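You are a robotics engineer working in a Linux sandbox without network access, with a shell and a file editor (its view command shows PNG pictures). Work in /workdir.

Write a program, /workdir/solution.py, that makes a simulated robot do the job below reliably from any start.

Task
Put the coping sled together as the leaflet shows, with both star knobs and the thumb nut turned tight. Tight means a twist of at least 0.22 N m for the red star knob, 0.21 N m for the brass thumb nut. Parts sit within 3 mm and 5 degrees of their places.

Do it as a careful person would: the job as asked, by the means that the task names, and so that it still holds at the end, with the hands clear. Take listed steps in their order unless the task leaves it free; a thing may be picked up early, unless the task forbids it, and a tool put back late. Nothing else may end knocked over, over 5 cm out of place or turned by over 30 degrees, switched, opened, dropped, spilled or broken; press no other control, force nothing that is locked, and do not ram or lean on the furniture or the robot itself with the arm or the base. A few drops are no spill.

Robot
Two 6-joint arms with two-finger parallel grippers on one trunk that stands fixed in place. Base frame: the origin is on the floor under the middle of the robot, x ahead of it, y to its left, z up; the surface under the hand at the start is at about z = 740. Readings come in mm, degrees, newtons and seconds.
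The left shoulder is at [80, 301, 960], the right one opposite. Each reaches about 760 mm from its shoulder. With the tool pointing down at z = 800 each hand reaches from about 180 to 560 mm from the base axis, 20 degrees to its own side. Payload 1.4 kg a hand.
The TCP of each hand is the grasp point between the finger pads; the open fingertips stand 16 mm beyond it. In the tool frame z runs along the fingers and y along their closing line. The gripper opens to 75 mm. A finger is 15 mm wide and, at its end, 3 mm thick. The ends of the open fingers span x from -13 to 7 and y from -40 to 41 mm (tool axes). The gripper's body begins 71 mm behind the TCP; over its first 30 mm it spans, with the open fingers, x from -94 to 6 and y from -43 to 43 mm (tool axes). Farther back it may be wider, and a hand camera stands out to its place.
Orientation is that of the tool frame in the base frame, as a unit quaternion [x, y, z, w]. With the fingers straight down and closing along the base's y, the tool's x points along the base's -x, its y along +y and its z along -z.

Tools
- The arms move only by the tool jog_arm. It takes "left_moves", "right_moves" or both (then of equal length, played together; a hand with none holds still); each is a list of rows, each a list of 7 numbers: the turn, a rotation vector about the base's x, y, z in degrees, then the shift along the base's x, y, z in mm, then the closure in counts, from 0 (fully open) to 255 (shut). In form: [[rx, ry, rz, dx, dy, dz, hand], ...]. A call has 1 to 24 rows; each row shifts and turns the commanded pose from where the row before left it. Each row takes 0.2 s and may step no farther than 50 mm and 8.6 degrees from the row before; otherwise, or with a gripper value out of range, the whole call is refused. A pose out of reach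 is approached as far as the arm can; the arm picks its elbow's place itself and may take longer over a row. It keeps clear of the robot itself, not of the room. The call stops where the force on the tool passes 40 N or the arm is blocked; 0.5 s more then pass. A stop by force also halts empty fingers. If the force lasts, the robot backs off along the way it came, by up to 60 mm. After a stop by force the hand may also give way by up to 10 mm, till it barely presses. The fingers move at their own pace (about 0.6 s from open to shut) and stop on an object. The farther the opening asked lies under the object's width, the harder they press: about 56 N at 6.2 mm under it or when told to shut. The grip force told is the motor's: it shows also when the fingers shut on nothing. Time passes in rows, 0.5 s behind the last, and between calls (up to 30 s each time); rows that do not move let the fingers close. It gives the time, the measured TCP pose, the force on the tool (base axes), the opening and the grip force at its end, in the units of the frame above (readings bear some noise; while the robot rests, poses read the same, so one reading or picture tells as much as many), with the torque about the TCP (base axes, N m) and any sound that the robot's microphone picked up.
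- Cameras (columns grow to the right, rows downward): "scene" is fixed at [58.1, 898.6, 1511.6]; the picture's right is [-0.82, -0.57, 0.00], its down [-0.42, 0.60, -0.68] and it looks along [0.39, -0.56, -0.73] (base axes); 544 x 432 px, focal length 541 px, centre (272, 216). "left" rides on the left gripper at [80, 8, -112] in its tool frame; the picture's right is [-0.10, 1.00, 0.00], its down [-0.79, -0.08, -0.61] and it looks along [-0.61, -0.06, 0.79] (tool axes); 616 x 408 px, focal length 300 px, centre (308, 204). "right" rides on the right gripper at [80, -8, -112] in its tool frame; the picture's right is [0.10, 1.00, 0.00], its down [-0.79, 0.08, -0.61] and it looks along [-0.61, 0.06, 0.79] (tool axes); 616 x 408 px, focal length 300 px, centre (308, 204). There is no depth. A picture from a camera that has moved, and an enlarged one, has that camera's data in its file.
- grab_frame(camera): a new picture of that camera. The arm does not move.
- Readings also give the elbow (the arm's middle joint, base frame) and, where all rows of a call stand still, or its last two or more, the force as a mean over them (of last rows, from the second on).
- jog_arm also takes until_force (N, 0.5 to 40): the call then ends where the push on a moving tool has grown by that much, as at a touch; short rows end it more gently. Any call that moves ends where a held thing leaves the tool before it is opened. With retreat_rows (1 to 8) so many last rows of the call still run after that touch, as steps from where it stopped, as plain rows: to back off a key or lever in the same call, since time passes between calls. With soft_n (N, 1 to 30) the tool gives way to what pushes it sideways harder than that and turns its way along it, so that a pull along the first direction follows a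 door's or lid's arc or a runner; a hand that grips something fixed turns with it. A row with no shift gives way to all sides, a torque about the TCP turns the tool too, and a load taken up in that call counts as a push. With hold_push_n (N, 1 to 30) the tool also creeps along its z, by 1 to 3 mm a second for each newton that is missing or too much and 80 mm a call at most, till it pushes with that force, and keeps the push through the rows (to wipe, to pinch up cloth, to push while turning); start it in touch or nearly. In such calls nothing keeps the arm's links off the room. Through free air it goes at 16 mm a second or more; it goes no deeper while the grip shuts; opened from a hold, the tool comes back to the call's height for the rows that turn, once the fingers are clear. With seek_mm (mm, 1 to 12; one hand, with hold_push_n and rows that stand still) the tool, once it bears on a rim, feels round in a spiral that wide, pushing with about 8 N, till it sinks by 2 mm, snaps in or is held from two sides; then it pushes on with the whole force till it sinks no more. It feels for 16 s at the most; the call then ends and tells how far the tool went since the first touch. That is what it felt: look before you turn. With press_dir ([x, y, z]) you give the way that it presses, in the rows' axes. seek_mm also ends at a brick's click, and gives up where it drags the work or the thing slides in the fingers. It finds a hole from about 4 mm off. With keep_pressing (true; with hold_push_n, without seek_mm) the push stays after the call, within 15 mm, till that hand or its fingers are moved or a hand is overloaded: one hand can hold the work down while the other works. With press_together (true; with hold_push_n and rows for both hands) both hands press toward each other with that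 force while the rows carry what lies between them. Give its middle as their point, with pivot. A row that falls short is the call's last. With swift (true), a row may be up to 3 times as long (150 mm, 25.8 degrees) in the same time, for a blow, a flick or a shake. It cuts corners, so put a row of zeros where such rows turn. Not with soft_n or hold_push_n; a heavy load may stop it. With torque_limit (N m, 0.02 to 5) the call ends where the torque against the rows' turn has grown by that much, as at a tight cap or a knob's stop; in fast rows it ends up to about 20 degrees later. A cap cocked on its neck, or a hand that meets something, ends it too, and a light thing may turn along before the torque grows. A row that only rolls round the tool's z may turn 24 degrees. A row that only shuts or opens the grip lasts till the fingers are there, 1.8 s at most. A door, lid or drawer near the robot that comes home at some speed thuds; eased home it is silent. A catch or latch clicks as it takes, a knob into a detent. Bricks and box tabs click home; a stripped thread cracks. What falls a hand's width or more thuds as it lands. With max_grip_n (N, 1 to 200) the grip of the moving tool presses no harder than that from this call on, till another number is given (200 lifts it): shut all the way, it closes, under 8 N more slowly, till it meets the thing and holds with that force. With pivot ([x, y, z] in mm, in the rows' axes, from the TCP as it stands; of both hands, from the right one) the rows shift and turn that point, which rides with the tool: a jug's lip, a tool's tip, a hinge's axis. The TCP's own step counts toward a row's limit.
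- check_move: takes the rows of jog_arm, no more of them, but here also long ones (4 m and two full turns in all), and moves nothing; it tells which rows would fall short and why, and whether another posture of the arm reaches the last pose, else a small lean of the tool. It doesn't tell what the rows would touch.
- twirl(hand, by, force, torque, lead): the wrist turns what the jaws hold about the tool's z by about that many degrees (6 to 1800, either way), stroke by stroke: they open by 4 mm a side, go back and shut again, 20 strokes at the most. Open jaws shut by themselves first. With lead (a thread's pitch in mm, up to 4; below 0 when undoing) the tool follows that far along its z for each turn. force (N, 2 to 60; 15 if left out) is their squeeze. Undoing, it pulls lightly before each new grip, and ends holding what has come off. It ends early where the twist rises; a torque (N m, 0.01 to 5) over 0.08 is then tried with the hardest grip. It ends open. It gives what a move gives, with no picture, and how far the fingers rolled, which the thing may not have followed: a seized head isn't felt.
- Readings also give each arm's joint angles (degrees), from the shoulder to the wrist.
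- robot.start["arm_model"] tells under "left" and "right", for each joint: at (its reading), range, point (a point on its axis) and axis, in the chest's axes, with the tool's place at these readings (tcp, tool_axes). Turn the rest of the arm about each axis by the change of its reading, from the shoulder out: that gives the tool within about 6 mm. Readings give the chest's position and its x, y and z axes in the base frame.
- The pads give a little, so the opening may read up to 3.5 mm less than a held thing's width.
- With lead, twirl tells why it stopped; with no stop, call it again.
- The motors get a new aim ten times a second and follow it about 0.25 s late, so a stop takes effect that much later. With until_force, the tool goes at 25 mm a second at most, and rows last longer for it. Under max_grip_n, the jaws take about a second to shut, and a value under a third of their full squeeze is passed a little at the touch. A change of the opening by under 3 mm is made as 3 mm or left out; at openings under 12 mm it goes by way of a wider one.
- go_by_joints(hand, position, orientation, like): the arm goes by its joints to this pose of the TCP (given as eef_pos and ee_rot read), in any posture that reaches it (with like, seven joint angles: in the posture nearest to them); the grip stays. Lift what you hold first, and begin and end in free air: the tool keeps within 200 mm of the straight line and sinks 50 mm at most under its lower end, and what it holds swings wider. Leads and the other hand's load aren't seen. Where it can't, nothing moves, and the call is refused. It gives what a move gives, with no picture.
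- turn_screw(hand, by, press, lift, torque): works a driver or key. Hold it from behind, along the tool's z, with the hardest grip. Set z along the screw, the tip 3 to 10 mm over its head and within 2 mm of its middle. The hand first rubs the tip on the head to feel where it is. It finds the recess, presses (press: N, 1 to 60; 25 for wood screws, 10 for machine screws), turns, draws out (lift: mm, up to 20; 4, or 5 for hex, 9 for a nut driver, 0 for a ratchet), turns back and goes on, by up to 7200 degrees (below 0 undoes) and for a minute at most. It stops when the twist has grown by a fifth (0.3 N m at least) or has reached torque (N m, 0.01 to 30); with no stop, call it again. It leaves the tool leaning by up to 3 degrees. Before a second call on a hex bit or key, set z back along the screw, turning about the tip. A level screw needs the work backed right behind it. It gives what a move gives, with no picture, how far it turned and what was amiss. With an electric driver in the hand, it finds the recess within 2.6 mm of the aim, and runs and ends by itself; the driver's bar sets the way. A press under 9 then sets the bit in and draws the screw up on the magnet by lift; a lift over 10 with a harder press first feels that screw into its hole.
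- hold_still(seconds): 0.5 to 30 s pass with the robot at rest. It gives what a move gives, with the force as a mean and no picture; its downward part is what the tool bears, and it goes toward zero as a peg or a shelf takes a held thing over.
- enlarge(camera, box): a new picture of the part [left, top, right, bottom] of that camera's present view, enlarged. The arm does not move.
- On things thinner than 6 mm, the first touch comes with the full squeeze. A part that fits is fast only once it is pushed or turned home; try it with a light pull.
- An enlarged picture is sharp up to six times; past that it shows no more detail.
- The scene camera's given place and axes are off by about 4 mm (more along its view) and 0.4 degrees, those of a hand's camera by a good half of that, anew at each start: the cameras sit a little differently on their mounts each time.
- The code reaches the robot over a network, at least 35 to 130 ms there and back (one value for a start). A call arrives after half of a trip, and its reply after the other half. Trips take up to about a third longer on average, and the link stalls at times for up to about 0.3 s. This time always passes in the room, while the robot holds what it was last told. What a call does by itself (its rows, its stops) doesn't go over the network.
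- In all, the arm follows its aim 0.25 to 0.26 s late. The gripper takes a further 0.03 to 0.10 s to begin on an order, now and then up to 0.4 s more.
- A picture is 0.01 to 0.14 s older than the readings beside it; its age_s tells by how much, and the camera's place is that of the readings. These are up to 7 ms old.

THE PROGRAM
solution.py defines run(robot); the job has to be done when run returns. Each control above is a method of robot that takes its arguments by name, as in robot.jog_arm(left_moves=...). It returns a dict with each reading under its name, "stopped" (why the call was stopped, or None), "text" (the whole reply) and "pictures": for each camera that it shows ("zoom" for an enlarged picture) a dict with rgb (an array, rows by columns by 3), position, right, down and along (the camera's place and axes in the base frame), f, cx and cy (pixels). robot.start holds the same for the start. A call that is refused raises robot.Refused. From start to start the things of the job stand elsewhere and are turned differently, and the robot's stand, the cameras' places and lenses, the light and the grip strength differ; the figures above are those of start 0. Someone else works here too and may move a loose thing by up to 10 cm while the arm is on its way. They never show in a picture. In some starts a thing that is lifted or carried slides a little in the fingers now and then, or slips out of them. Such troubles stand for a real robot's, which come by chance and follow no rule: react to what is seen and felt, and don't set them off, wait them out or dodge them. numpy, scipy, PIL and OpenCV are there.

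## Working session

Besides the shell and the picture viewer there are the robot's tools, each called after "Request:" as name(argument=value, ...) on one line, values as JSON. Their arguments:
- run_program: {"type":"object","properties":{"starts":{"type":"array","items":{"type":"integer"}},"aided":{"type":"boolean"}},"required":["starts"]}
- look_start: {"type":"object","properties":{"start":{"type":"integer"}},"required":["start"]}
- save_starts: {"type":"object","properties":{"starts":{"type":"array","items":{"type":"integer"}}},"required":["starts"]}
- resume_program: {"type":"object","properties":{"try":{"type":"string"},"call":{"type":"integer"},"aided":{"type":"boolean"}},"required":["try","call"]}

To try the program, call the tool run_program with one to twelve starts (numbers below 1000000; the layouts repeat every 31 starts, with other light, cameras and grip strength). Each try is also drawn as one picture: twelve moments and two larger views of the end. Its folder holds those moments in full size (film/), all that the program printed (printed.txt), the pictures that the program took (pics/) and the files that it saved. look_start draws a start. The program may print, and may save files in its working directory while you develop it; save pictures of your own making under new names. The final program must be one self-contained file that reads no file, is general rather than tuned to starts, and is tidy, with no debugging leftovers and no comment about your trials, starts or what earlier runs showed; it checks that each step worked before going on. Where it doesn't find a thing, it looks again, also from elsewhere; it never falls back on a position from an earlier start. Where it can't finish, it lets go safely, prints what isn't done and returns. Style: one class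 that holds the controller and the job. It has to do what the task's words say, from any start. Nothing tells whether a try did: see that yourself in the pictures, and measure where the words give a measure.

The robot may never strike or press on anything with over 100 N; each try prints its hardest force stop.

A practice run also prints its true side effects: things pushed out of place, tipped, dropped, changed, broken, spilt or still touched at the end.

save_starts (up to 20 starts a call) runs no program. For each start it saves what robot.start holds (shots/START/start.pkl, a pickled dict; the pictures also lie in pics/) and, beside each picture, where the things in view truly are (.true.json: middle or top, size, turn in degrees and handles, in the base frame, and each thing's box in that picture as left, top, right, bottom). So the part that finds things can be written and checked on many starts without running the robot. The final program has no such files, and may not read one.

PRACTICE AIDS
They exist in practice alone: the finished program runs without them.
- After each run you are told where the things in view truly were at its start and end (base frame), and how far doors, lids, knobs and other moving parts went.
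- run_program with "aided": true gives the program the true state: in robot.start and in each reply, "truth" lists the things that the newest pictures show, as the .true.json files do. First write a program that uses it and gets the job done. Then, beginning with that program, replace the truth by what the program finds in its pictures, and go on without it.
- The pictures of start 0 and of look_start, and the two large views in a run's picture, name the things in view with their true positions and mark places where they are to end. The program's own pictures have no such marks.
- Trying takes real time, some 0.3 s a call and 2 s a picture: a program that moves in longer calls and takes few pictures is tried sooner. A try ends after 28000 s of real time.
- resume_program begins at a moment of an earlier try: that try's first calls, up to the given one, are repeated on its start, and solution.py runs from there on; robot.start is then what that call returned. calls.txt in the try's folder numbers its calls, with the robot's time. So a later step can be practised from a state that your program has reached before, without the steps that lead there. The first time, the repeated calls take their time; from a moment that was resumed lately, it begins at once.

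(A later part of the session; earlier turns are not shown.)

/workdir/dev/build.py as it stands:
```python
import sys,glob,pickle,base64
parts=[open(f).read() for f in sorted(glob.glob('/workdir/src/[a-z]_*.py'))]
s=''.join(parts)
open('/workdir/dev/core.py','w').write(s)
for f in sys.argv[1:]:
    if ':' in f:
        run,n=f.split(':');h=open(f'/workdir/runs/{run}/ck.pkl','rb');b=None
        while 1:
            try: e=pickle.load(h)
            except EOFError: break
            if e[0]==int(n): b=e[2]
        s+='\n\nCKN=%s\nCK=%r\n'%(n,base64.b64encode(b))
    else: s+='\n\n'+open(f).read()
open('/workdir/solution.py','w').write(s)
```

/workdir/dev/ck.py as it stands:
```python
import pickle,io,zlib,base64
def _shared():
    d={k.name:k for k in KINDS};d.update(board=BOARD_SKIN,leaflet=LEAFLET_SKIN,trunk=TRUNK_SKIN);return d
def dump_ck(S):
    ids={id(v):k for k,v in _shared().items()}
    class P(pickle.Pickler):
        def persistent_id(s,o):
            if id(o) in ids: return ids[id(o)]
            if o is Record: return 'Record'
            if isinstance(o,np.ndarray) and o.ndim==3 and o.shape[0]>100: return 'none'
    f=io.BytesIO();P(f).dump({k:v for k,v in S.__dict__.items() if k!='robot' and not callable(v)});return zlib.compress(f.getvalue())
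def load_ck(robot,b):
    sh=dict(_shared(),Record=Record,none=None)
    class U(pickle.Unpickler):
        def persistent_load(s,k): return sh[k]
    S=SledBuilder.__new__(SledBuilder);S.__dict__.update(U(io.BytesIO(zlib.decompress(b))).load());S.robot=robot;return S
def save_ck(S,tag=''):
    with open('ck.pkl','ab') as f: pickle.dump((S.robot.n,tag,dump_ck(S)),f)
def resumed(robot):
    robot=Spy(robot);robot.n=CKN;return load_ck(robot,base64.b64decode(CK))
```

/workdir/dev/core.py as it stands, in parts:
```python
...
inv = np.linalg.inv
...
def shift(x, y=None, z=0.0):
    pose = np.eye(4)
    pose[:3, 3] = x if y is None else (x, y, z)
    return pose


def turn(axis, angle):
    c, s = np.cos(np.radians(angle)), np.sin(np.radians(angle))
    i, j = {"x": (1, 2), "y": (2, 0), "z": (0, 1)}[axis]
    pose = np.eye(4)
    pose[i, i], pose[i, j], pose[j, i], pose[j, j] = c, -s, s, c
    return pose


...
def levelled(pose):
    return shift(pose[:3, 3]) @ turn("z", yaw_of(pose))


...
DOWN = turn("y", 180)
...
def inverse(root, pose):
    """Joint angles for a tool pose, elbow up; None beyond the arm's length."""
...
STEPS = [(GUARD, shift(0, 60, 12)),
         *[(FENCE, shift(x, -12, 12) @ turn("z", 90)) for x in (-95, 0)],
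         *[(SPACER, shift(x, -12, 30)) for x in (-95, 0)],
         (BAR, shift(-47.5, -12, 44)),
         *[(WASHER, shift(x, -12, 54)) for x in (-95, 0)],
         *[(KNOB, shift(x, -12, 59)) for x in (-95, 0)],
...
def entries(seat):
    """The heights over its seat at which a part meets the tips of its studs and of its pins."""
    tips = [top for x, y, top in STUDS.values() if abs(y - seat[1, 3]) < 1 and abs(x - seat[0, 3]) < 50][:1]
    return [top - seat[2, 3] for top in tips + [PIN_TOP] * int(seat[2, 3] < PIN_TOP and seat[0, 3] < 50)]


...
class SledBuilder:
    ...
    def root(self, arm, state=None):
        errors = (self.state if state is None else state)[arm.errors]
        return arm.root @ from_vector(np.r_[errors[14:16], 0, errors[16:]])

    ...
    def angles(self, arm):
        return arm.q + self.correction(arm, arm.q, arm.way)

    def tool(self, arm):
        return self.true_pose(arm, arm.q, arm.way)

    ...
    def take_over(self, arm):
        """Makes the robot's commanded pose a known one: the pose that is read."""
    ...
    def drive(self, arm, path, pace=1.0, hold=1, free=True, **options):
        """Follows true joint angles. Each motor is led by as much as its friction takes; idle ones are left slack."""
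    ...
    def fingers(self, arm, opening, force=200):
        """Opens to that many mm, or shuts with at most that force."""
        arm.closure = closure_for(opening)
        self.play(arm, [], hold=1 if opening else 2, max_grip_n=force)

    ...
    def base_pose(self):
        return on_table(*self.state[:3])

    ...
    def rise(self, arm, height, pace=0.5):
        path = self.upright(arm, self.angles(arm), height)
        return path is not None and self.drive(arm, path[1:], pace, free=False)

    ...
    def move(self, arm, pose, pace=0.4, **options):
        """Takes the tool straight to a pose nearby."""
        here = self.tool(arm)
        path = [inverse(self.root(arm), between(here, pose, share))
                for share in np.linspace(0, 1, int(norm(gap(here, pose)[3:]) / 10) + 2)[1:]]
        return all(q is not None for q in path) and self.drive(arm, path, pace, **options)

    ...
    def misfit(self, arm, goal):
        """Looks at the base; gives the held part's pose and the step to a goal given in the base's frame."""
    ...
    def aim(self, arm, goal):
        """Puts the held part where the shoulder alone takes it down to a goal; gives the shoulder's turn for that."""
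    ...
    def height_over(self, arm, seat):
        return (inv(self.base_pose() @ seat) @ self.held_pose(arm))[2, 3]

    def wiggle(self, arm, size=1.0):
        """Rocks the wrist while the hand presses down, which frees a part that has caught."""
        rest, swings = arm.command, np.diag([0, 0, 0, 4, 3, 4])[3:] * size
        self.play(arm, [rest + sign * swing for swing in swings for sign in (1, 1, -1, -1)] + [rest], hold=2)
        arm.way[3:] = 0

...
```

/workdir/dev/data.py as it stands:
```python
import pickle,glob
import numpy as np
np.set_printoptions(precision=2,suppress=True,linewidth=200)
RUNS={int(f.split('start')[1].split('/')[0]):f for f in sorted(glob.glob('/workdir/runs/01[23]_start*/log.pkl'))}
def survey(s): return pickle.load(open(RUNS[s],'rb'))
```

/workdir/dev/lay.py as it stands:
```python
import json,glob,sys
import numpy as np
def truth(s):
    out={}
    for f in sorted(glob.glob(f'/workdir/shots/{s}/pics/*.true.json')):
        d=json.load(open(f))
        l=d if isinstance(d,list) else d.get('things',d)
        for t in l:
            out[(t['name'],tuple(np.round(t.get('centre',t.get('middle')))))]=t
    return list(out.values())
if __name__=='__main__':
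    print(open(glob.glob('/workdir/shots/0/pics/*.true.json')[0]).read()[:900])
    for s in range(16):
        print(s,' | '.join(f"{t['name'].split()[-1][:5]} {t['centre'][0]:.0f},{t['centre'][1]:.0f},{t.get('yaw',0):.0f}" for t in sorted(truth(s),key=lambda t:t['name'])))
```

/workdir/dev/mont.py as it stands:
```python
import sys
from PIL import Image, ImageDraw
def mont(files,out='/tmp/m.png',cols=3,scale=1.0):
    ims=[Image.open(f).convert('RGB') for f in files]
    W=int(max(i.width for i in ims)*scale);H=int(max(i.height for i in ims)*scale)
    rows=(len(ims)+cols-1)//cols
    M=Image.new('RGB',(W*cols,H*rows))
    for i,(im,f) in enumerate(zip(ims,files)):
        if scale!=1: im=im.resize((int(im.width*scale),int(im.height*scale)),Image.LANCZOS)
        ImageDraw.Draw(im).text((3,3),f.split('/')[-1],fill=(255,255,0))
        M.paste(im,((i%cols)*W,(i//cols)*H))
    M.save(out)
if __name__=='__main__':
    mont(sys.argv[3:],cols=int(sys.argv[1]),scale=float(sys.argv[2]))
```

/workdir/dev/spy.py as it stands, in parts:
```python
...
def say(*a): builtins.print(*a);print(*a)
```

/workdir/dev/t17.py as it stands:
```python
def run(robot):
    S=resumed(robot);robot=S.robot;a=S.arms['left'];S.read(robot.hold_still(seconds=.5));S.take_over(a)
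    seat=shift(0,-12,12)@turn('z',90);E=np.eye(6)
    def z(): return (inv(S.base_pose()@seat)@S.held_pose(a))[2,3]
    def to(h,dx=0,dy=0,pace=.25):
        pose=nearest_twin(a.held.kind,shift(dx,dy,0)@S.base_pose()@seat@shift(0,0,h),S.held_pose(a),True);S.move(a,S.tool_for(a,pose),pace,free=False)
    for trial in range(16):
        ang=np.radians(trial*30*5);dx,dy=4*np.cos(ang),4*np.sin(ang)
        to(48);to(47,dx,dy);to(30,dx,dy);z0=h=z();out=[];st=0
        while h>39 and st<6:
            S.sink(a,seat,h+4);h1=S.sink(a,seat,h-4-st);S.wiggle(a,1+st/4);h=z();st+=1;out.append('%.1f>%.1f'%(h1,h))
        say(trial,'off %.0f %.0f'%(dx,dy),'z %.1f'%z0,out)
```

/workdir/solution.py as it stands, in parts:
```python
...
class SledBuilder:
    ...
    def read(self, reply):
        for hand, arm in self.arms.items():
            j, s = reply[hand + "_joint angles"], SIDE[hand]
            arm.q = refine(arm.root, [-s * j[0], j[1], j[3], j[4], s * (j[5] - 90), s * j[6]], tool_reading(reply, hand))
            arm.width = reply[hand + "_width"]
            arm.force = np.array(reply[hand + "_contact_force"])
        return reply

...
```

```bash
cd /workdir && cat dev/spy.py dev/trace.py dev/sm.py; python3 dev/build.py dev/spy.py dev/ck.py dev/trace.py 027_start1:139 dev/t17.py && python3 -c "import ast;ast.parse(open('solution.py').read())" && echo ok
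```

```text
import pickle,re
np.set_printoptions(precision=2,suppress=True,linewidth=200)
class Spy:
    def __init__(s,r): s.r=r;s.start=r.start;s.Refused=r.Refused;s.last=None;s.n=0;s.T={};s.clock=0;s.note(r.start)
    def note(s,r):
        for t in r.get('truth') or []: s.T[(t['name'],tuple(t['centre']))]=t
    def __getattr__(s,n):
        f=getattr(s.r,n)
        def g(**k):
            s.last=f(**k);s.n+=1;s.note(s.last);s.clock=s.last.get('clock',s.clock)
            if n not in('grab_frame','enlarge'):
                t=' / '.join(l for l in s.last['text'].split('\n') if l.strip() and not re.match(r'(left_|right_|chest|clock|truth|left joints|right joints)',l))
                if t: print('   #%d %s: %s'%(s.n,n,t[:300]))
            return s.last
        return g
import builtins,sys
_out=open('log.txt','w')
def print(*a,**k): builtins.print(*a,file=_out,flush=True)
def say(*a): builtins.print(*a);print(*a)
import time,os
def _wrap(name,fmt):
    f=getattr(SledBuilder,name)
    def g(S,*a,**k):
        t=time.process_time();r=f(S,*a,**k)
        try: m=fmt(S,r,*a,**k)
        except Exception as e: m='fmt error %r'%e
        if m is not None: print('[%d %.0fs] %s %s'%(S.robot.n,S.robot.clock,name,m))
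        return r
    setattr(SledBuilder,name,g)
LASTFIT=[None]
_fit=fit
def fit(shape,colour,views,prior,spread,blockers=(),reach=6.0,start=None,riders=()):
    r=_fit(shape,colour,views,prior,spread,blockers,reach,start,riders);r.d=to_vector(inv(prior)@r.pose);LASTFIT[0]=r
    if DRAW and shape is BASE: paint(views[-1],shape,r.pose,blockers,'base',riders)
    return r
_fp=fit_part
def fit_part(kind,view,prior,spread,blockers,reach):
    global DRAW
    d=DRAW;DRAW=0;r=_fp(kind,view,prior,spread,blockers,reach);DRAW=d;r.d=to_vector(inv(prior)@r.pose);LASTFIT[0]=r
    if spread[2,2]!=64: paint(view,kind.shape,r.pose,blockers,kind.name.split()[-1])
    return r
DRAW=1
_look=SledBuilder.look
def look(S,*a,**k):
    v=_look(S,*a,**k);v.n=S.robot.n;return v
SledBuilder.look=look
def _f():
    r=LASTFIT[0];return 'sh %.2f/%.2f n %d d %s'%(r.share,r.ends,r.count,r.d.round(1))
LOG=[]
def look(S,arm,*a,**k):
    v=_look(S,arm,*a,**k);v.n=S.robot.n
    LOG.append(dict(n=v.n,h=arm.name,q=v.q.copy(),way=v.way.copy(),width=v.opening,state=S.state.copy(),cov=S.covariance.astype(np.float32),mount=arm.mount,wood=arm.wood,base=S.base,table=S.table,
        fix={k:f[0] for k,f in S.fixtures.items()},parts=[dict(pose=p.pose,mounted=p.mounted,seat=p.seat,in_camera=p.in_camera,held=p is arm.held,rest=getattr(p,'rest',None)) for p in S.parts],
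        pic=dict(f=v.f,centre=v.centre,pose=v.pose)))
    with open('views.pkl','ab') as f: pickle.dump(LOG.pop(),f)
    return v
SledBuilder.look=look

def paint(v,shape,pose,blockers,tag,riders=()):
    im=v.raw.astype(np.uint8).copy()
    for sh,po,me in [(shape,pose,0)]+[(p.kind.shape,pose@p.seat,p) for p in riders if p.kind.span]:
        P,N,G=contour(sh,po,list(blockers)+[b for p in riders if p is not me for b in moved(p.kind.shape.solids,pose@p.seat)])
        for u,g in zip(project(v,apply(po,P)),G):
            if abs(u).max()<1e4: cv2.circle(im,(int((u[0]-.5)*16),int((u[1]-.5)*16)),16,[(0,255,0),(0,255,255),(255,255,0),(255,0,255),(0,0,255)][g],-1,cv2.LINE_AA,4)
    cv2.imwrite('f%04d_%s.jpg'%(v.n,tag),im[...,::-1])
_wrap('measure_loose',lambda S,r,*a:_f())
_wrap('measure_held',lambda S,r,arm,*a,**k:'%s w %.1f %s'%(r,arm.width,_f()))
_wrap('misfit',lambda S,r,arm,goal:'z%.0f %s | %s'%(goal[2,3],None if r[1] is None else r[1].round(1),_f()))
_wrap('lower',lambda S,r,arm,s:'%s %.1f'%(r,S.height_over(arm,s)))
_wrap('enter',lambda S,r,*a:r)
_wrap('wiggle',lambda S,r,*a:'')
_wrap('aim',lambda S,r,*a:r)
_wrap('plan',lambda S,r,p,s:'%s %s'%(p.kind.name,r and (r.hand,r.tilt,r.heading,round(r.cost,1),r.seated,r.target[:3,3],round(yaw_of(r.target)))))
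_wrap('check_seat',lambda S,r,*a:'%s %s'%(r,_f()))
import sys,re,glob
for d in sorted(glob.glob('/workdir/runs/%s*'%sys.argv[1])):
    print('==',d.split('/')[-1],end='');k=0;last='';L=open(d+'/log.txt').read().split('\n')
    for l in L:
        m=re.match(r'\[(\d+) (\d+)s\] (\w+) ?(.*)',l)
        if not m:
            if l and not re.match(r'True \[|.* done ',l): print(' {%s}'%l.strip()[:90],end='')
            continue
        n,t,w,r=m.groups();sh=re.search(r'sh ([\d.]+)/([\d.]+)',r)
        if w=='plan': print('\n%s %ss %s'%(n,t,re.sub(r"np\.\w+|array|[()',]|\.(?=[ \]])",'',re.sub(r'\.\d\d','',r)).replace('  ',' ')),end=' |')
        elif w=='misfit':
            k+=1;last=r.split('|')[0]
            if sh and float(sh[1])<.7: print(' B%s:%s'%(n,sh[1]),end='')
        elif w in('measure_loose','measure_held'):
            dd=[float(x) for x in re.search(r'd \[(.*)\]',r)[1].split()]
            if float(sh[1])<.85 or float(sh[2])<.7 or 'False' in r or (w=='measure_held' and max(map(abs,dd[3:]))>2): print(' %s%s:%s/%s%s'%(w[8].upper(),n,sh[1],sh[2],'F'*('False' in r)),dd[3:],end='')
        elif w=='aim': print(' a%d'%k,end='');k=0
        elif w=='enter': print(' in' if r=='True' else ' OUT%s%s'%(n,re.sub(r' +',' ',last[last.index('['):]) if '[' in last else ''),end='');k=0
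        elif w=='wiggle': print(' ~',end='')
        elif w=='lower': print(' low',r,end='')
        elif w=='check_seat': print(' bias',last.split()[-1].strip(']'),'seat',r[0],sh[1],[float(x) for x in re.search(r'd \[(.*)\]',r)[1].split()][3:],end='');k=0
        else: print(' <%s %s %s>'%(n,w,r[:100]),end='')
    print()
ok
```

Request:
resume_program(try="027_start1", call=139)

```text
start 1: the program ran to its end; ended at 267 s after 77 calls; force stops 0; side effects: cs fence0 is still touched; picture: runs/028_start1/film.png
truly, at the start (base frame, mm): green sled base middle [431.0, 152.0, 787.0], turned -33.0 degrees; cherry fence block middle [297.0, 389.0, 749.0], turned -10.0 degrees; black spacer middle [407.0, -238.0, 747.0], turned 31.0 degrees; thick steel washer middle [370.0, -51.0, 759.0], turned -93.0 degrees; cherry fence block middle [393.0, 434.0, 749.0], turned 74.0 degrees; black spacer middle [537.0, -14.0, 747.0], turned -97.0 degrees; thick steel washer middle [367.0, -111.0, 759.0], turned -93.0 degrees; blue clamp bar middle [396.0, 547.0, 745.0], turned -45.0 degrees; walnut grip middle [297.0, -210.0, 775.0], turned 72.0 degrees; orange chip guard middle [500.0, 433.0, 761.0], turned 102.0 degrees; red star knob middle [615.0, -147.0, 752.0], turned 31.0 degrees; red star knob middle [304.0, -106.0, 752.0], turned 74.0 degrees; brass thumb nut middle [521.0, -94.0, 748.0], turned -39.0 degrees; peg board middle [368.0, -81.0, 751.0], turned -93.0 degrees; leaflet middle [694.0, 184.0, 873.0], turned -90.0 degrees
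truly, at the end (base frame, mm): green sled base middle [433.0, 152.0, 787.0], turned -33.0 degrees; cherry fence block middle [426.0, 142.0, 790.0], turned -34.0 degrees; black spacer middle [407.0, -238.0, 747.0], turned 31.0 degrees; thick steel washer middle [370.0, -51.0, 759.0], turned -93.0 degrees; cherry fence block middle [347.0, 194.0, 761.0], turned 147.0 degrees; thick steel washer middle [367.0, -111.0, 759.0], turned -93.0 degrees; blue clamp bar middle [396.0, 547.0, 745.0], turned -45.0 degrees; walnut grip middle [297.0, -210.0, 775.0], turned 72.0 degrees; orange chip guard middle [466.0, 203.0, 773.0], turned -33.0 degrees; red star knob middle [615.0, -147.0, 752.0], turned 31.0 degrees; red star knob middle [304.0, -106.0, 752.0], turned 74.0 degrees; peg board middle [368.0, -81.0, 751.0], turned -93.0 degrees; leaflet middle [694.0, 184.0, 873.0], turned -90.0 degrees; red rosette middle [215.0, -760.0, 753.0], turned -180.0 degrees; notched maple strip middle [145.0, -780.0, 749.0], turned -90.0 degrees; notched maple strip middle [100.0, -780.0, 749.0], turned -90.0 degrees
0 off 4 0 z 27.2 []
1 off -3 2 z 27.7 []
2 off 2 -3 z 40.9 ['41.2>29.1']
3 off 0 4 z 40.7 ['41.0>41.1', '40.9>30.1']
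4 off -2 -3 z 27.6 []
5 off 3 2 z 40.7 ['41.0>41.1', '40.6>29.8']
6 off -4 0 z 41.0 ['40.7>33.1']
7 off 3 -2 z 27.7 []
8 off -2 3 z 40.8 ['40.8>30.2']
9 off 0 -4 z 40.9 ['40.9>31.1']
10 off 2 3 z 27.8 []
11 off -3 -2 z 29.1 []
12 off 4 -0 z 25.8 []
13 off -3 2 z 29.0 []
14 off 2 -3 z 40.9 ['41.1>31.4']
15 off -0 4 z 28.5 []
```

```bash
cd /workdir && ls runs/027_start15 | tail -8; tail -12 runs/027_start15/log.txt; cat dev/vv.py dev/mont.py | head -60; python3 dev/lay.py
```

```text
f0342_base.jpg
film
film.png
log.txt
pics
printed.txt
solution.py
views.pkl
[322 297s] lower True 3.6
[324 297s] misfit z54 [-0.2 -0.7 -0.   0.8 -0.5 -4.1] | sh 0.97/0.96 n 401 d [ 0.1  0.1  0.   0.1 -0.1 -0.9]
[328 301s] check_seat True sh 0.94/0.83 n 45 d [-0.  -0.3  3.4 -0.   0.4  0.7]
washer done True 328 301.0
[328 301s] plan star knob ('left', 15, np.int64(342), np.float64(2.4), True, array([429.09, 355.27, 799.  ]), -18)
[331 305s] measure_loose sh 0.85/0.92 n 80 d [ 0.  -0.   0.1 -1.   0.5  1.5]
[333 307s] measure_loose sh 0.84/0.88 n 84 d [-0.1 -0.1 -0.1 -2.  -0.5  0.9]
[336 310s] measure_held True w 36.3 sh 0.93/0.92 n 77 d [-0.2  0.  -0.1 -0.4  0.9  0.3]
[338 312s] measure_held True w 36.3 sh 0.90/0.91 n 75 d [-0.   0.1  0.  -0.1  0.1  0.1]
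[340 316s] measure_held True w 36.3 sh 0.95/0.94 n 79 d [ 0.  -0.   0.2 -0.2  0.1  0.1]
[342 316s] misfit z59 [ -0.1  -0.4   0.    2.2  -3.8 -36.1] | sh 1.00/0.96 n 498 d [-0.3 -0.2 -0.1  1.9 -0.5 -1.1]
knob 343
import os;os.system('python3 /workdir/dev/build.py >/dev/null; true') if 0 else None
import glob
exec(''.join(open(f).read() for f in sorted(glob.glob('/workdir/src/[a-z]_*.py'))))
import pickle,json,time
from PIL import Image
from data import *
def load(path):
    d=json.load(open(path+'.json'));d['rgb']=np.array(Image.open(path+'.png').convert('RGB'));return nview(d)
def woodof(im):
    c=im.reshape(-1,3)[::7]+1;a=c[:,0]/c[:,1];b=c[:,1]/c[:,2];m=(a>1.0)&(a<1.35)&(b>1.12)&(b<1.55)&(c[:,1]>90)
    return np.median(c[m],0)
def nview(pic,wood=None):
    v=read_picture(pic);v.image=v.raw/(woodof(v.raw) if wood is None else wood).astype(np.float32);return v
def draw(view,shape,pose,k=1,blockers=(),im=None):
    if im is None: im=cv2.resize(view.raw.astype(np.uint8),None,fx=k,fy=k,interpolation=cv2.INTER_CUBIC)
    P,N,G=contour(shape,pose,blockers)
    for u,g in zip(project(view,apply(pose,P))*k,G):
        if abs(u).max()<1e4: cv2.circle(im,(int((u[0]-.5)*16),int((u[1]-.5)*16)),14,[(0,255,0),(0,255,255),(255,255,0),(255,0,255),(0,0,255)][g],-1,cv2.LINE_AA,4)
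    return im
def save(ims,cols=3,f='/tmp/m.png',k=1):
    H=max(i.shape[0] for i in ims);W=max(i.shape[1] for i in ims)
    M=np.zeros((H*((len(ims)+cols-1)//cols),W*cols,3),np.uint8)
    for i,im in enumerate(ims): M[i//cols*H:i//cols*H+im.shape[0],i%cols*W:i%cols*W+im.shape[1]]=im
    if k!=1: M=cv2.resize(M,None,fx=k,fy=k,interpolation=cv2.INTER_AREA)
    cv2.imwrite(f,M[...,::-1])
def tune(items,make,p0,sig,colour,rounds=4,reach=1.5,spread=(2,2,2,5,5,5)):
    """items: [views,pose,blockers,(extra)]; make(p,item)->shape. Fits shape numbers with the poses free."""
    p=np.array(p0,float);sig=np.array(sig,float);S=np.diag(np.array(spread,float)**2)
    from scipy.spatial import cKDTree
    for r in range(rounds):
        H=np.diag(1/sig**2);g=(p-p0)/sig**2;ms=[];cache={}
        for it in items:
            views,pose,bl=it[:3];key=it[3] if len(it)>3 else 0
            if key not in cache: cache[key]=[make(p+d,key) for d in np.vstack([p*0,np.eye(len(p))*.02])]
            sh=cache[key];f=fit(sh[0],colour,views,pose,S,bl,reach if r else max(reach,3));it[1]=pose=f.pose
            P,N,G=contour(sh[0],pose,bl);D=[]
            for s2 in sh[1:]:
                P2=contour(s2,pose,bl)[0];d,i=cKDTree(P2).query(P);D.append(((P2[i]-P)*N).sum(1)/.02*(d<.2))
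            D=np.array(D).T;J=[];R=[];W=[]
            for v in views:
                X=apply(pose,P);u=project(v,X);ok=in_frame(v,u,3)
                if not ok.any(): continue
                sc=v.f/X[ok,2];n=unit((N[ok]@pose[:3,:3].T)[:,:2]);o,t=find_edges(v,u[ok],n,max(2,reach*np.median(sc)),colour,G[ok]<=1)
                nz=np.hypot(.35/sc,.12);R.append(-o/sc);W.append(t/(1+(o/sc/nz)**2/2)/(2*nz)**2);J.append(np.c_[D[ok],np.radians(np.cross(P[ok],N[ok])),N[ok]])
            if not J: continue
            J=np.vstack(J);R=np.concatenate(R);W=np.concatenate(W);n=len(p);A=J.T*W@J;b=J.T@(W*R);A[n:,n:]+=inv(S)
            K=A[:n,n:]@inv(A[n:,n:]);H+=A[:n,:n]-K@A[n:,:n];g+=b[:n]-K@b[n:];ms.append(np.median(abs(R)))
        p=p-np.linalg.solve(H,g).clip(-1.5,1.5)
    print('p',p,'\nsd',np.sqrt(np.diag(inv(H))),'med %.3f'%np.median(ms))
    return p
def offline(s):
    T,log,M,_=survey(s)
    R=Record(start=pickle.load(open(f'/workdir/shots/{s}/start.pkl','rb')));S=SledBuilder(R);V=[]
    for e in log:
        v=read_picture(e['pic']);a=v.arm=S.arms[e['h']];v.q=refine(a.root,e['q'],v.pose@inv(a.told_mount),.3);v.way=e['way'];v.opening=e['width'];v.tag=e['tag'];V.append(v)
    for a in S.arms.values():
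        a.wood=wood_colour([v for v in V if v.arm is a]);z=[v for v in V if v.arm is a and v.tag=='fingers'][0]
        S.look=lambda *k:S.develop(z);S.calibrate_mount(a);assert a.mount is not a.told_mount
    V=[S.develop(v) for v in V if v.tag=='survey']
    import lay
{"time_s": 0.0, "things": [{"name": "green sled base", "centre": [435.0, 268.0, 787.0], "size": [250.0, 150.0, 94.0], "yaw": -92.0, "tilt": 0, "foot_top_z": [740.0, 834.0], "box": [226, 152, 362, 265]}, {"name": "cherry fence block", "centre": [485.0, 508.0, 749.0], "size": [26.0, 108.0, 18.0], "yaw": -10.0, "tilt": 0, "foot_top_z": [740.0, 758.0], "box": [168, 249, 226, 299]}, {"name": "black spacer", "centre": [454.0, -141.0, 747.0], "size": [20.0, 19.0, 14.0], "yaw": 162.0, "tilt": 0, "foot_top_z": [740.0, 754.0], "box": [378, 95, 388, 104]}, {"name": "thick steel washer", "centre": [412.0, 23.0, 759.0], "size": [28.0, 27.0, 5.0], "yaw": -86.0, "tilt": 0, "foot_top_z": [757.0, 762.0], "box": [360, 133, 373, 143]}, {"name": "cherry fence block", "centre": [351.0, 458.0, 749.0], "size": [26.0, 108.0, 18.0], "yaw": -98.0, "tilt": 0, "foot_top_z": [740.0, 758.0], "box": [250, 266, 307, 31
0 space 454,-141,162 | space 376,94,131 | bar 371,634,-143 | block 485,508,-10 | block 351,458,-98 | base 435,268,-92 | leafl 665,239,-88 | guard 623,531,-170 | board 414,-7,-86 | knob 317,285,-7 | knob 490,84,45 | washe 412,23,-86 | washe 417,-37,-86 | grip 292,158,109
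1 space 407,-238,31 | space 537,-14,-97 | bar 396,547,-45 | nut 521,-94,-39 | block 297,389,-10 | block 393,434,74 | base 431,152,-33 | leafl 694,184,-90 | guard 500,433,102 | board 368,-81,-93 | knob 615,-147,31 | knob 304,-106,74 | washe 370,-51,-93 | washe 367,-111,-93 | grip 297,-210,72
2 space 419,-274,-130 | space 446,-43,153 | bar 500,464,-134 | nut 634,-140,-100 | block 668,374,-47 | block 379,93,166 | base 582,43,-79 | guard 482,274,-15 | board 450,-186,-89 | knob 676,-292,-139 | knob 379,-165,162 | washe 450,-156,-89 | washe 451,-216,-89 | grip 518,-156,-171
3 space 388,-132,83 | space 298,159,102 | bar 362,458,-165 | nut 323,-264,122 | block 358,224,110 | block 305,315,104 | base 453,33,83 | leafl 657,2,-91 | guard 622,314,13 | board 406,-220,-96 | knob 296,-90,-29 | knob 482,-185,24 | washe 409,-190,-96 | washe 402,-250,-96 | grip 358,-370,169
4 space 357,-105,-65 | space 339,44,-18 | bar 396,417,-18 | nut 411,-210,23 | block 347,251,173 | block 456,289,-31 | base 504,78,-109 | guard 612,412,61 | knob 609,-290,125 | knob 418,-112,-116 | washe 585,-125,-96 | washe 579,-185,-96 | grip 513,-199,-99
5 space 447,-207,-23 | space 368,-74,-124 | bar 393,487,-60 | nut 519,-230,179 | block 455,338,37 | block 291,276,-97 | base 386,147,-172 | leafl 644,84,-90 | guard 268,454,-95 | board 282,-33,-89 | knob 420,-64,-91 | knob 436,-362,-172 | washe 282,-3,-89 | washe 282,-63,-89 | grip 250,-276,-80
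6 space 379,-225,140 | space 376,12,171 | bar 426,493,75 | nut 647,-112,39 | block 428,308,-77 | block 452,390,-94 | base 560,114,-86 | guard 620,375,-118 | board 491,-93,-97 | roset 315,-810,-180 | knob 384,-304,92 | knob 443,-231,172 | washe 495,-64,-97 | washe 488,-123,-97 | grip 506,-252,-9
7 space 299,244,174 | space 307,-12,-17 | bar 334,571,-142 | nut 412,-178,166 | block 315,394,84 | block 454,531,165 | base 457,202,-93 | leafl 688,200,-88 | guard 482,400,170 | board 465,-33,-107 | roset 215,-710,180 | knob 621,-160,-45 | knob 583,-65,-53 | washe 474,-5,-107 | washe 456,-62,-107 | grip 307,120,116
8 space 292,123,54 | space 441,-361,107 | bar 370,453,-85 | nut 323,-167,-170 | block 429,220,-88 | block 317,273,-92 | base 489,16,-97 | guard 499,400,-123 | board 508,-193,-67 | knob 663,-236,83 | knob 506,-428,160 | washe 496,-165,-67 | washe 519,-220,-67 | grip 379,-215,77
9 space 483,-260,-96 | space 397,-130,-47 | bar 503,498,58 | nut 427,-234,-132 | block 540,328,59 | block 432,-5,179 | base 552,105,-84 | guard 412,213,-107 | knob 371,-42,-79 | knob 713,-235,77 | washe 503,-92,-55 | washe 538,-141,-55 | grip 777,-162,-140
10 space 370,-96,67 | space 311,-451,159 | bar 344,365,-46 | nut 521,-212,18 | block 314,161,17 | block 436,197,-172 | base 487,-39,-95 | guard 510,240,-97 | board 419,-297,-95 | knob 358,43,86 | knob 495,-464,-98 | washe 422,-267,-95 | washe 417,-327,-95 | grip 301,-215,65
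11 space 474,-265,-3 | space 694,-116,-81 | bar 431,531,104 | nut 622,-71,24 | block 515,334,-69 | block 363,330,-29 | base 497,154,-88 | leafl 721,176,-91 | guard 503,516,-97 | roset 265,-760,180 | knob 389,-148,-174 | knob 364,66,-64 | washe 535,-59,-119 | washe 506,-112,-119 | grip 537,-279,17
12 space 407,-78,172 | space 666,-241,-46 | bar 523,472,25 | nut 565,-221,167 | block 401,324,2 | block 594,92,3 | base 442,99,99 | guard 623,353,-21 | board 478,-174,-87 | knob 578,-78,-73 | knob 563,-155,-20 | washe 476,-144,-87 | washe 480,-204,-87 | grip 471,-354,138
13 space 622,87,161 | bar 474,439,-46 | nut 601,-178,175 | block 545,237,-80 | block 708,370,148 | base 508,41,-88 | guard 390,233,-84 | board 505,-237,-95 | knob 617,-247,167 | knob 648,-328,111 | washe 508,-207,-95 | washe 503,-267,-95 | grip 470,-140,169
14 space 400,-155,173 | space 346,-170,77 | bar 440,475,153 | nut 432,-90,-18 | block 375,43,-104 | block 367,235,-24 | base 531,153,-90 | guard 567,502,-79 | board 503,-65,-87 | roset 265,-810,180 | knob 355,-52,-174 | knob 520,-184,-68 | washe 502,-35,-87 | washe 505,-95,-87 | grip 590,-94,-68
15 space 334,-30,47 | space 462,95,-161 | bar 373,625,72 | nut 461,-60,143 | block 302,207,24 | block 350,485,111 | base 456,262,-81 | leafl 683,224,-89 | guard 537,514,-9 | board 537,32,-86 | knob 463,31,-53 | knob 689,-65,-67 | washe 535,62,-86 | washe 539,2,-86 | grip 272,109,-17
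```

View /workdir/runs/027_start15/film.png

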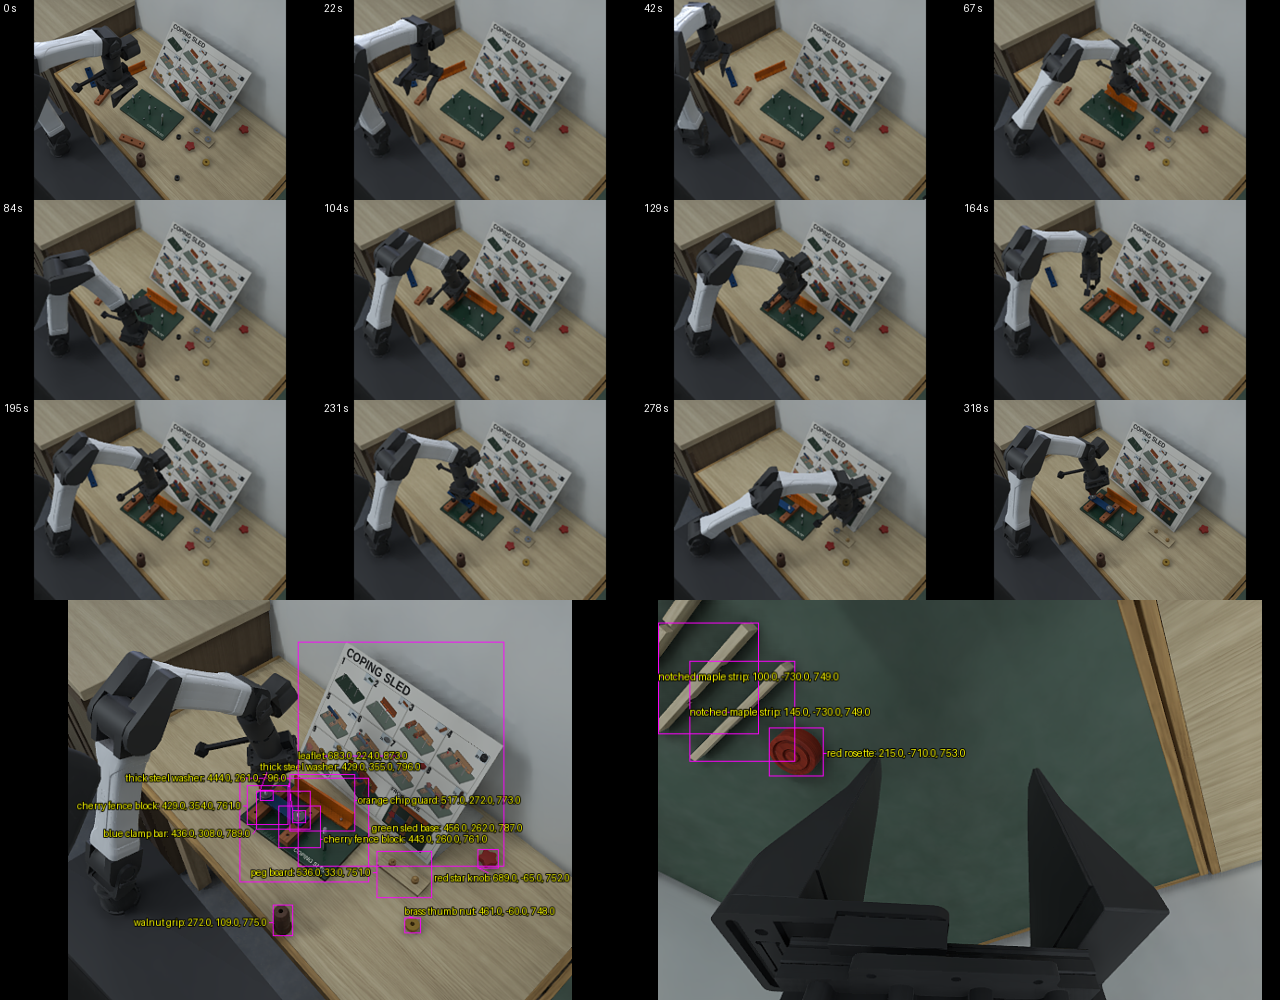

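```bash
cd /workdir && cat > dev/t18.py <<'E'
def run(robot):
    S=resumed(robot);robot=S.robot;a=S.arms['left'];S.read(robot.hold_still(seconds=.5));S.take_over(a)
    seat=STEPS[8][1];entry=shift(0,0,entries(seat)[0])@seat
    def tr():
        r=robot.grab_frame(camera='left');b=[t for t in r['truth'] if 'base' in t['name']]
        k=[t for t in r['truth'] if 'knob' in t['name'] and t['centre'][2]>770]
        return [(t['centre'],t['yaw'],t['tilt']) for t in k+b]
    def st(tag):
        here,step=S.misfit(a,entry)
        say(tag,'q',a.q.round(0),'lag',(a.command-a.q).round(1),'step',None if step is None else step.round(1),'w %.1f'%a.width,tr(),robot.last['text'][-0:0])
    st('start')
    angle=S.aim(a,shift(0,0,-.7)@entry);st('aimed')
    S.drive(a,[S.angles(a)+(0,angle+.3,0,0,0,0)],.15,hold=0,free=False)
    S.move(a,shift(0,0,-7-S.height_over(a,entry))@S.tool(a),.15,free=False);st('down')
    axis=S.base_pose()@entry
    def orbit(by,dz):
        t=S.tool(a);path=[inverse(S.root(a),axis@turn('z',s*by)@shift(0,0,dz)@inv(axis)@t) for s in np.linspace(0,1,int(abs(by)/8)+2)[1:]]
        return S.drive(a,path,1,free=False)
    for i in range(3):
        orbit(-24,-4);st('turn')
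    S.fingers(a,48);st('open')
    for k in range(3):
        orbit(144,0);st('back');S.fingers(a,0);st('shut')
        for i in range(2):
            orbit(-72,-2);st('turn')
        S.fingers(a,48);st('open')
    save_ck(S,'end')
E
python3 dev/build.py dev/spy.py dev/ck.py dev/trace.py 027_start15:343 dev/t18.py && echo ok
```

```text
ok
```

Request:
resume_program(try="027_start15", call=343, aided=true)

```text
start 15: the program ran to its end; ended at 382 s after 94 calls; force stops 0; side effects: none; picture: runs/029_start15/film.png
truly, at the start (base frame, mm): green sled base middle [456.0, 262.0, 787.0], turned -81.0 degrees; cherry fence block middle [302.0, 207.0, 749.0], turned 24.0 degrees; black spacer middle [334.0, -30.0, 747.0], turned 47.0 degrees; thick steel washer middle [535.0, 62.0, 759.0], turned -86.0 degrees; cherry fence block middle [350.0, 485.0, 749.0], turned 111.0 degrees; black spacer middle [462.0, 95.0, 747.0], turned -161.0 degrees; thick steel washer middle [539.0, 2.0, 759.0], turned -86.0 degrees; blue clamp bar middle [373.0, 625.0, 745.0], turned 72.0 degrees; walnut grip middle [272.0, 109.0, 775.0], turned -17.0 degrees; orange chip guard middle [537.0, 514.0, 761.0], turned -9.0 degrees; red star knob middle [463.0, 31.0, 752.0], turned -53.0 degrees; red star knob middle [689.0, -65.0, 752.0], turned -67.0 degrees; brass thumb nut middle [461.0, -60.0, 748.0], turned 143.0 degrees; leaflet middle [683.0, 224.0, 873.0], turned -89.0 degrees; peg board middle [537.0, 32.0, 751.0], turned -86.0 degrees
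truly, at the end (base frame, mm): green sled base middle [456.0, 262.0, 787.0], turned -81.0 degrees; cherry fence block middle [429.0, 354.0, 761.0], turned 99.0 degrees; thick steel washer middle [444.0, 261.0, 796.0], turned -56.0 degrees; cherry fence block middle [443.0, 260.0, 761.0], turned 99.0 degrees; thick steel washer middle [429.0, 355.0, 796.0], turned 46.0 degrees; blue clamp bar middle [436.0, 308.0, 789.0], turned -81.0 degrees; walnut grip middle [272.0, 109.0, 775.0], turned -17.0 degrees; orange chip guard middle [517.0, 272.0, 773.0], turned -81.0 degrees; red star knob middle [468.0, 322.0, 764.0], turned -78.0 degrees; red star knob middle [689.0, -65.0, 752.0], turned -67.0 degrees; brass thumb nut middle [461.0, -60.0, 748.0], turned 143.0 degrees; leaflet middle [683.0, 224.0, 873.0], turned -89.0 degrees; red rosette middle [215.0, -710.0, 753.0], turned 180.0 degrees; peg board middle [536.0, 33.0, 751.0], turned -85.0 degrees; notched maple strip middle [145.0, -730.0, 749.0], turned -90.0 degrees; notched maple strip middle [100.0, -730.0, 749.0], turned -90.0 degrees
 -0.  -5.8  1.  -0.5] w 48.3 [([439.0, 338.0, 813.0], -121.0, 90), ([456.0, 262.0, 787.0], -81.0, 0)] 
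back q [  9.  23. 108.  35.   7.  26.] lag [-0.4 -1.7  0.6  1.2  1.1  1.1] step [ 0.8 -0.2  0.   5.2 -2.8 -0.9] w 48.3 [([456.0, 262.0, 787.0], -81.0, 0)] 
shut q [  9.  23. 108.  35.   7.  26.] lag [-0.4 -1.7  0.6  1.2  0.8  0.9] step [ 0.6 -0.2  0.   5.6 -3.2 -0.9] w 0.0 [([456.0, 262.0, 787.0], -81.0, 0)] 
turn q [  9.  26. 104.  39. -11. -44.] lag [ 0.4  1.2 -1.2  1.1 -0.7 -1.2] step [ 0.4 -0.3 -0.  -3.4 -3.9 -1.4] w 0.0 [([456.0, 262.0, 787.0], -81.0, 0)] 
turn q [   8.   31.   96.   60.  -14. -117.] lag [-0.4  1.4 -1.3  1.2  1.  -0.7] step [-0.4  0.  -0.  -9.7  1.2 -1.9] w 0.0 [([456.0, 262.0, 787.0], -81.0, 0)] 
open q [   8.   31.   95.   60.  -14. -117.] lag [-0.4  1.1 -0.7  0.6  0.9 -0.7] step [-0.4 -0.4 -0.  -9.4  1.1 -2.4] w 47.9 [([456.0, 262.0, 787.0], -81.0, 0)] 
back q [  9.  23. 108.  35.   7.  25.] lag [-0.6 -2.   1.   1.   0.8  1.2] step [ 0.3 -0.6  0.   7.7 -6.3 -2.9] w 47.9 [([456.0, 262.0, 787.0], -81.0, 0)] 
shut q [  9.  23. 108.  35.   7.  26.] lag [-0.5 -1.9  0.9  1.1  0.7  0.9] step [ 0.2 -0.6  0.   7.8 -6.1 -2.9] w 0.0 [([456.0, 262.0, 787.0], -81.0, 0)] 
turn q [  9.  26. 103.  39. -10. -45.] lag [-0.3  1.  -0.7  1.  -0.9 -1. ] step [-0.4  0.2  0.  -8.3 -8.4 -3.8] w 0.0 [([456.0, 262.0, 787.0], -81.0, 0)] 
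turn q [   7.   31.   95.   59.  -14. -117.] lag [-0.4  1.3 -1.1  1.1  0.9 -0.9] step [ -0.3   0.9  -0.  -14.1   5.6  -5. ] w 0.0 [([456.0, 262.0, 787.0], -81.0, 0)] 
open q [   7.   31.   95.   60.  -14. -117.] lag [-0.4  1.2 -0.9  0.8  0.9 -0.8] step [ -0.3   0.6  -0.  -13.6   5.5  -5.1] w 47.9 [([456.0, 262.0, 787.0], -81.0, 0)] 
back q [  9.  23. 107.  37.   8.  25.] lag [-0.3 -2.1  1.1  0.9  0.8  1. ] step [-0.4 -1.4 -0.   7.6 -9.7 -5.3] w 47.9 [([456.0, 262.0, 787.0], -81.0, 0)] 
shut q [  9.  23. 107.  37.   8.  25.] lag [-0.2 -1.9  1.   0.9  0.7  0.9] step [-0.4 -1.3 -0.   7.9 -9.5 -6.1] w 0.0 [([456.0, 262.0, 787.0], -81.0, 0)] 
turn q [  9.  26. 103.  39. -10. -45.] lag [-0.5  1.1 -0.9  0.9 -0.9 -1. ] step [ -1.3   0.7   0.  -10.4 -11.   -7.4] w 0.0 [([456.0, 262.0, 787.0], -81.0, 0)] 
turn q [   7.   30.   95.   59.  -14. -116.] lag [-0.5  1.4 -1.2  0.9  0.8 -1.3] step [ -0.4   1.5   0.  -15.7   5.5  -9.1] w 0.0 [([456.0, 262.0, 787.0], -81.0, 0)] 
open q [   7.   30.   95.   59.  -14. -117.] lag [-0.4  1.3 -1.1  0.9  0.8 -0.9] step [ -0.4   1.4   0.  -16.3   5.7  -9.2] w 47.7 [([456.0, 262.0, 787.0], -81.0, 0)]
```

```bash
cd /workdir && grep -v '^\[' runs/029_start15/log.txt | head -12; ls runs/029_start15/*.jpg | head -20; cat dev/mont.py
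```

```text
start q [  9.  24. 105.  39. -11. -45.] lag [-0.  -0.   0.1 -0.1  0.  -0.1] step [-0.  -0.   0.   0.6 -3.  -6.4] w 36.3 [([430.0, 356.0, 831.0], -72.0, 0), ([456.0, 262.0, 787.0], -81.0, 0)] 
aimed q [  9.  24. 105.  39. -13. -50.] lag [-0.1 -0.3 -0.6  0.2 -0.9 -0.9] step [ 0.5  1.1 -0.  -3.  -0.8 -6. ] w 36.3 [([434.0, 354.0, 831.0], -77.0, 1), ([456.0, 262.0, 787.0], -81.0, 0)] 
down q [  9.  25. 105.  39. -12. -50.] lag [-0.1  2.   1.6 -2.6  0.1 -0.1] step [ 0.7  0.2 -0.  -1.1 -0.5 -0.4] w 36.3 [([432.0, 353.0, 825.0], -77.0, 0), ([456.0, 262.0, 787.0], -81.0, 0)] 
turn q [  9.  27. 102.  46. -16. -74.] lag [-0.2  1.4 -1.   0.9 -0.8 -1.2] step [ 0.5  0.2  0.  -5.  -0.6 -0.6] w 36.3 [([435.0, 353.0, 826.0], -101.0, 0), ([456.0, 262.0, 787.0], -81.0, 0)] 
turn q [  8.  29.  98.  53. -16. -98.] lag [-0.3  1.4 -1.1  1.   0.9 -1.2] step [ 0.3  0.2  0.  -8.4  1.5 -0.4] w 36.3 [([437.0, 351.0, 826.0], -124.0, 1), ([456.0, 262.0, 787.0], -81.0, 0)] 
turn q [   8.   31.   96.   60.  -14. -116.] lag [-0.3  1.6 -1.3  1.5  1.  -1.2] step [-0.4 -0.7 -0.  -7.1  1.4 -0.7] w 36.3 [([435.0, 350.0, 825.0], -142.0, 1), ([456.0, 262.0, 787.0], -81.0, 0)] 
open q [   8.   31.   96.   60.  -14. -116.] lag [-0.3  1.5 -1.2  1.2  0.8 -1. ] step [-0.5 -1.  -0.  -5.8  1.  -0.5] w 48.3 [([439.0, 338.0, 813.0], -121.0, 90), ([456.0, 262.0, 787.0], -81.0, 0)] 
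back q [  9.  23. 108.  35.   7.  26.] lag [-0.4 -1.7  0.6  1.2  1.1  1.1] step [ 0.8 -0.2  0.   5.2 -2.8 -0.9] w 48.3 [([456.0, 262.0, 787.0], -81.0, 0)] 
shut q [  9.  23. 108.  35.   7.  26.] lag [-0.4 -1.7  0.6  1.2  0.8  0.9] step [ 0.6 -0.2  0.   5.6 -3.2 -0.9] w 0.0 [([456.0, 262.0, 787.0], -81.0, 0)] 
turn q [  9.  26. 104.  39. -11. -44.] lag [ 0.4  1.2 -1.2  1.1 -0.7 -1.2] step [ 0.4 -0.3 -0.  -3.4 -3.9 -1.4] w 0.0 [([456.0, 262.0, 787.0], -81.0, 0)] 
turn q [   8.   31.   96.   60.  -14. -117.] lag [-0.4  1.4 -1.3  1.2  1.  -0.7] step [-0.4  0.  -0.  -9.7  1.2 -1.9] w 0.0 [([456.0, 262.0, 787.0], -81.0, 0)] 
open q [   8.   31.   95.   60.  -14. -117.] lag [-0.4  1.1 -0.7  0.6  0.9 -0.7] step [-0.4 -0.4 -0.  -9.4  1.1 -2.4] w 47.9 [([456.0, 262.0, 787.0], -81.0, 0)] 
runs/029_start15/f0347_base.jpg
runs/029_start15/f0350_base.jpg
runs/029_start15/f0353_base.jpg
runs/029_start15/f0355_base.jpg
runs/029_start15/f0360_base.jpg
runs/029_start15/f0364_base.jpg
runs/029_start15/f0368_base.jpg
runs/029_start15/f0372_base.jpg
runs/029_start15/f0376_base.jpg
runs/029_start15/f0380_base.jpg
runs/029_start15/f0384_base.jpg
runs/029_start15/f0388_base.jpg
runs/029_start15/f0392_base.jpg
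runs/029_start15/f0396_base.jpg
runs/029_start15/f0400_base.jpg
runs/029_start15/f0404_base.jpg
runs/029_start15/f0408_base.jpg
runs/029_start15/f0412_base.jpg
runs/029_start15/f0416_base.jpg
runs/029_start15/f0420_base.jpg
import sys
from PIL import Image, ImageDraw
def mont(files,out='/tmp/m.png',cols=3,scale=1.0):
    ims=[Image.open(f).convert('RGB') for f in files]
    W=int(max(i.width for i in ims)*scale);H=int(max(i.height for i in ims)*scale)
    rows=(len(ims)+cols-1)//cols
    M=Image.new('RGB',(W*cols,H*rows))
    for i,(im,f) in enumerate(zip(ims,files)):
        if scale!=1: im=im.resize((int(im.width*scale),int(im.height*scale)),Image.LANCZOS)
        ImageDraw.Draw(im).text((3,3),f.split('/')[-1],fill=(255,255,0))
        M.paste(im,((i%cols)*W,(i//cols)*H))
    M.save(out)
if __name__=='__main__':
    mont(sys.argv[3:],cols=int(sys.argv[1]),scale=float(sys.argv[2]))
```

```bash
cd /workdir/runs/029_start15 && ls pics | sed -n 1,30p | tr '\n' ' '; python3 ../../dev/mont.py 2 1 f0355_base.jpg f0360_base.jpg f0364_base.jpg f0368_base.jpg
```

```text
380_left.json 380_left.png 381_zoom.json 381_zoom.png 382_left.json 382_left.png 383_left.json 383_left.png 384_zoom.json 384_zoom.png 386_left.json 386_left.png 387_zoom.json 387_zoom.png 388_left.json 388_left.png 389_zoom.json 389_zoom.png 390_left.json 390_left.png 393_left.json 393_left.png 394_zoom.json 394_zoom.png 395_left.json 395_left.png 398_left.json 398_left.png 399_zoom.json 399_zoom.png 
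```

View /tmp/m.png

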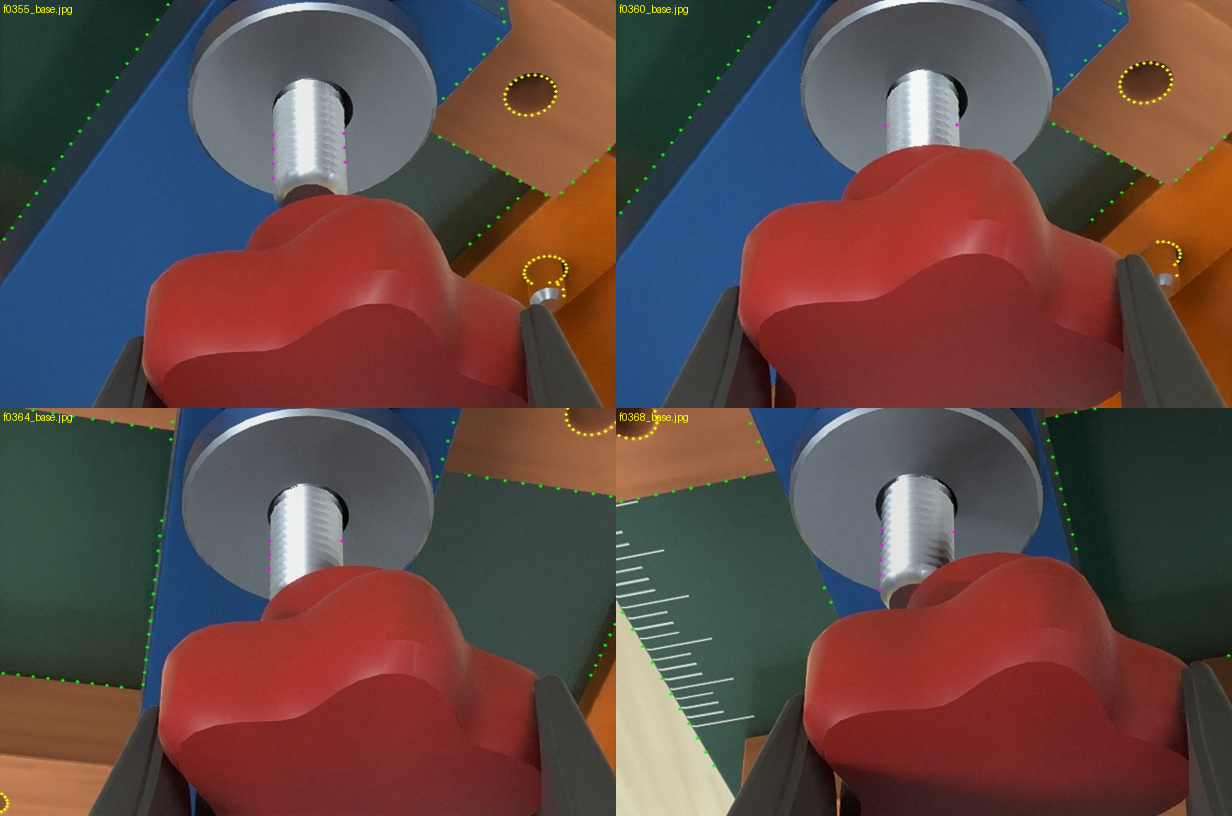

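```bash
cd /workdir && cat > dev/t18.py <<'E'
def run(robot):
    S=resumed(robot);robot=S.robot;a=S.arms['left'];S.read(robot.hold_still(seconds=.5));S.take_over(a)
    seat=STEPS[8][1];entry=shift(0,0,entries(seat)[0])@seat
    def tr():
        r=robot.grab_frame(camera='left')
        k=[t for t in r['truth'] if 'knob' in t['name'] and t['centre'][2]>770]
        return [(t['centre'],t['yaw'],t['tilt'],t['size']) for t in k]
    def st(tag,t=0):
        here,step=S.misfit(a,entry)
        R=levelled(S.tool(a)@DOWN)[:3,:3]
        say(tag,'lag',(a.command-a.q).round(1)[:5],'off',(-R.T@step[3:]).round(1),tr() if t else '')
    for dx in (0,-1,-2,1,2):
        R=levelled(S.tool(a)@DOWN)[:3,:3];d=S.base_pose()[:3,:3].T@R@(dx,0,0)
        angle=S.aim(a,shift(d+(0,0,-.3))@entry)
        S.drive(a,[S.angles(a)+(0,angle+.3,0,0,0,0)],.15,hold=2,free=False);st('touch %d'%dx)
        S.move(a,shift(0,0,-7-S.height_over(a,entry))@S.tool(a),.15,free=False);st('down',1)
        S.wiggle(a,.7);st('wig')
        S.rise(a,7-S.height_over(a,entry),.2)
E
python3 dev/build.py dev/spy.py dev/ck.py dev/trace.py 027_start15:343 dev/t18.py && echo ok
```

```text
ok
```

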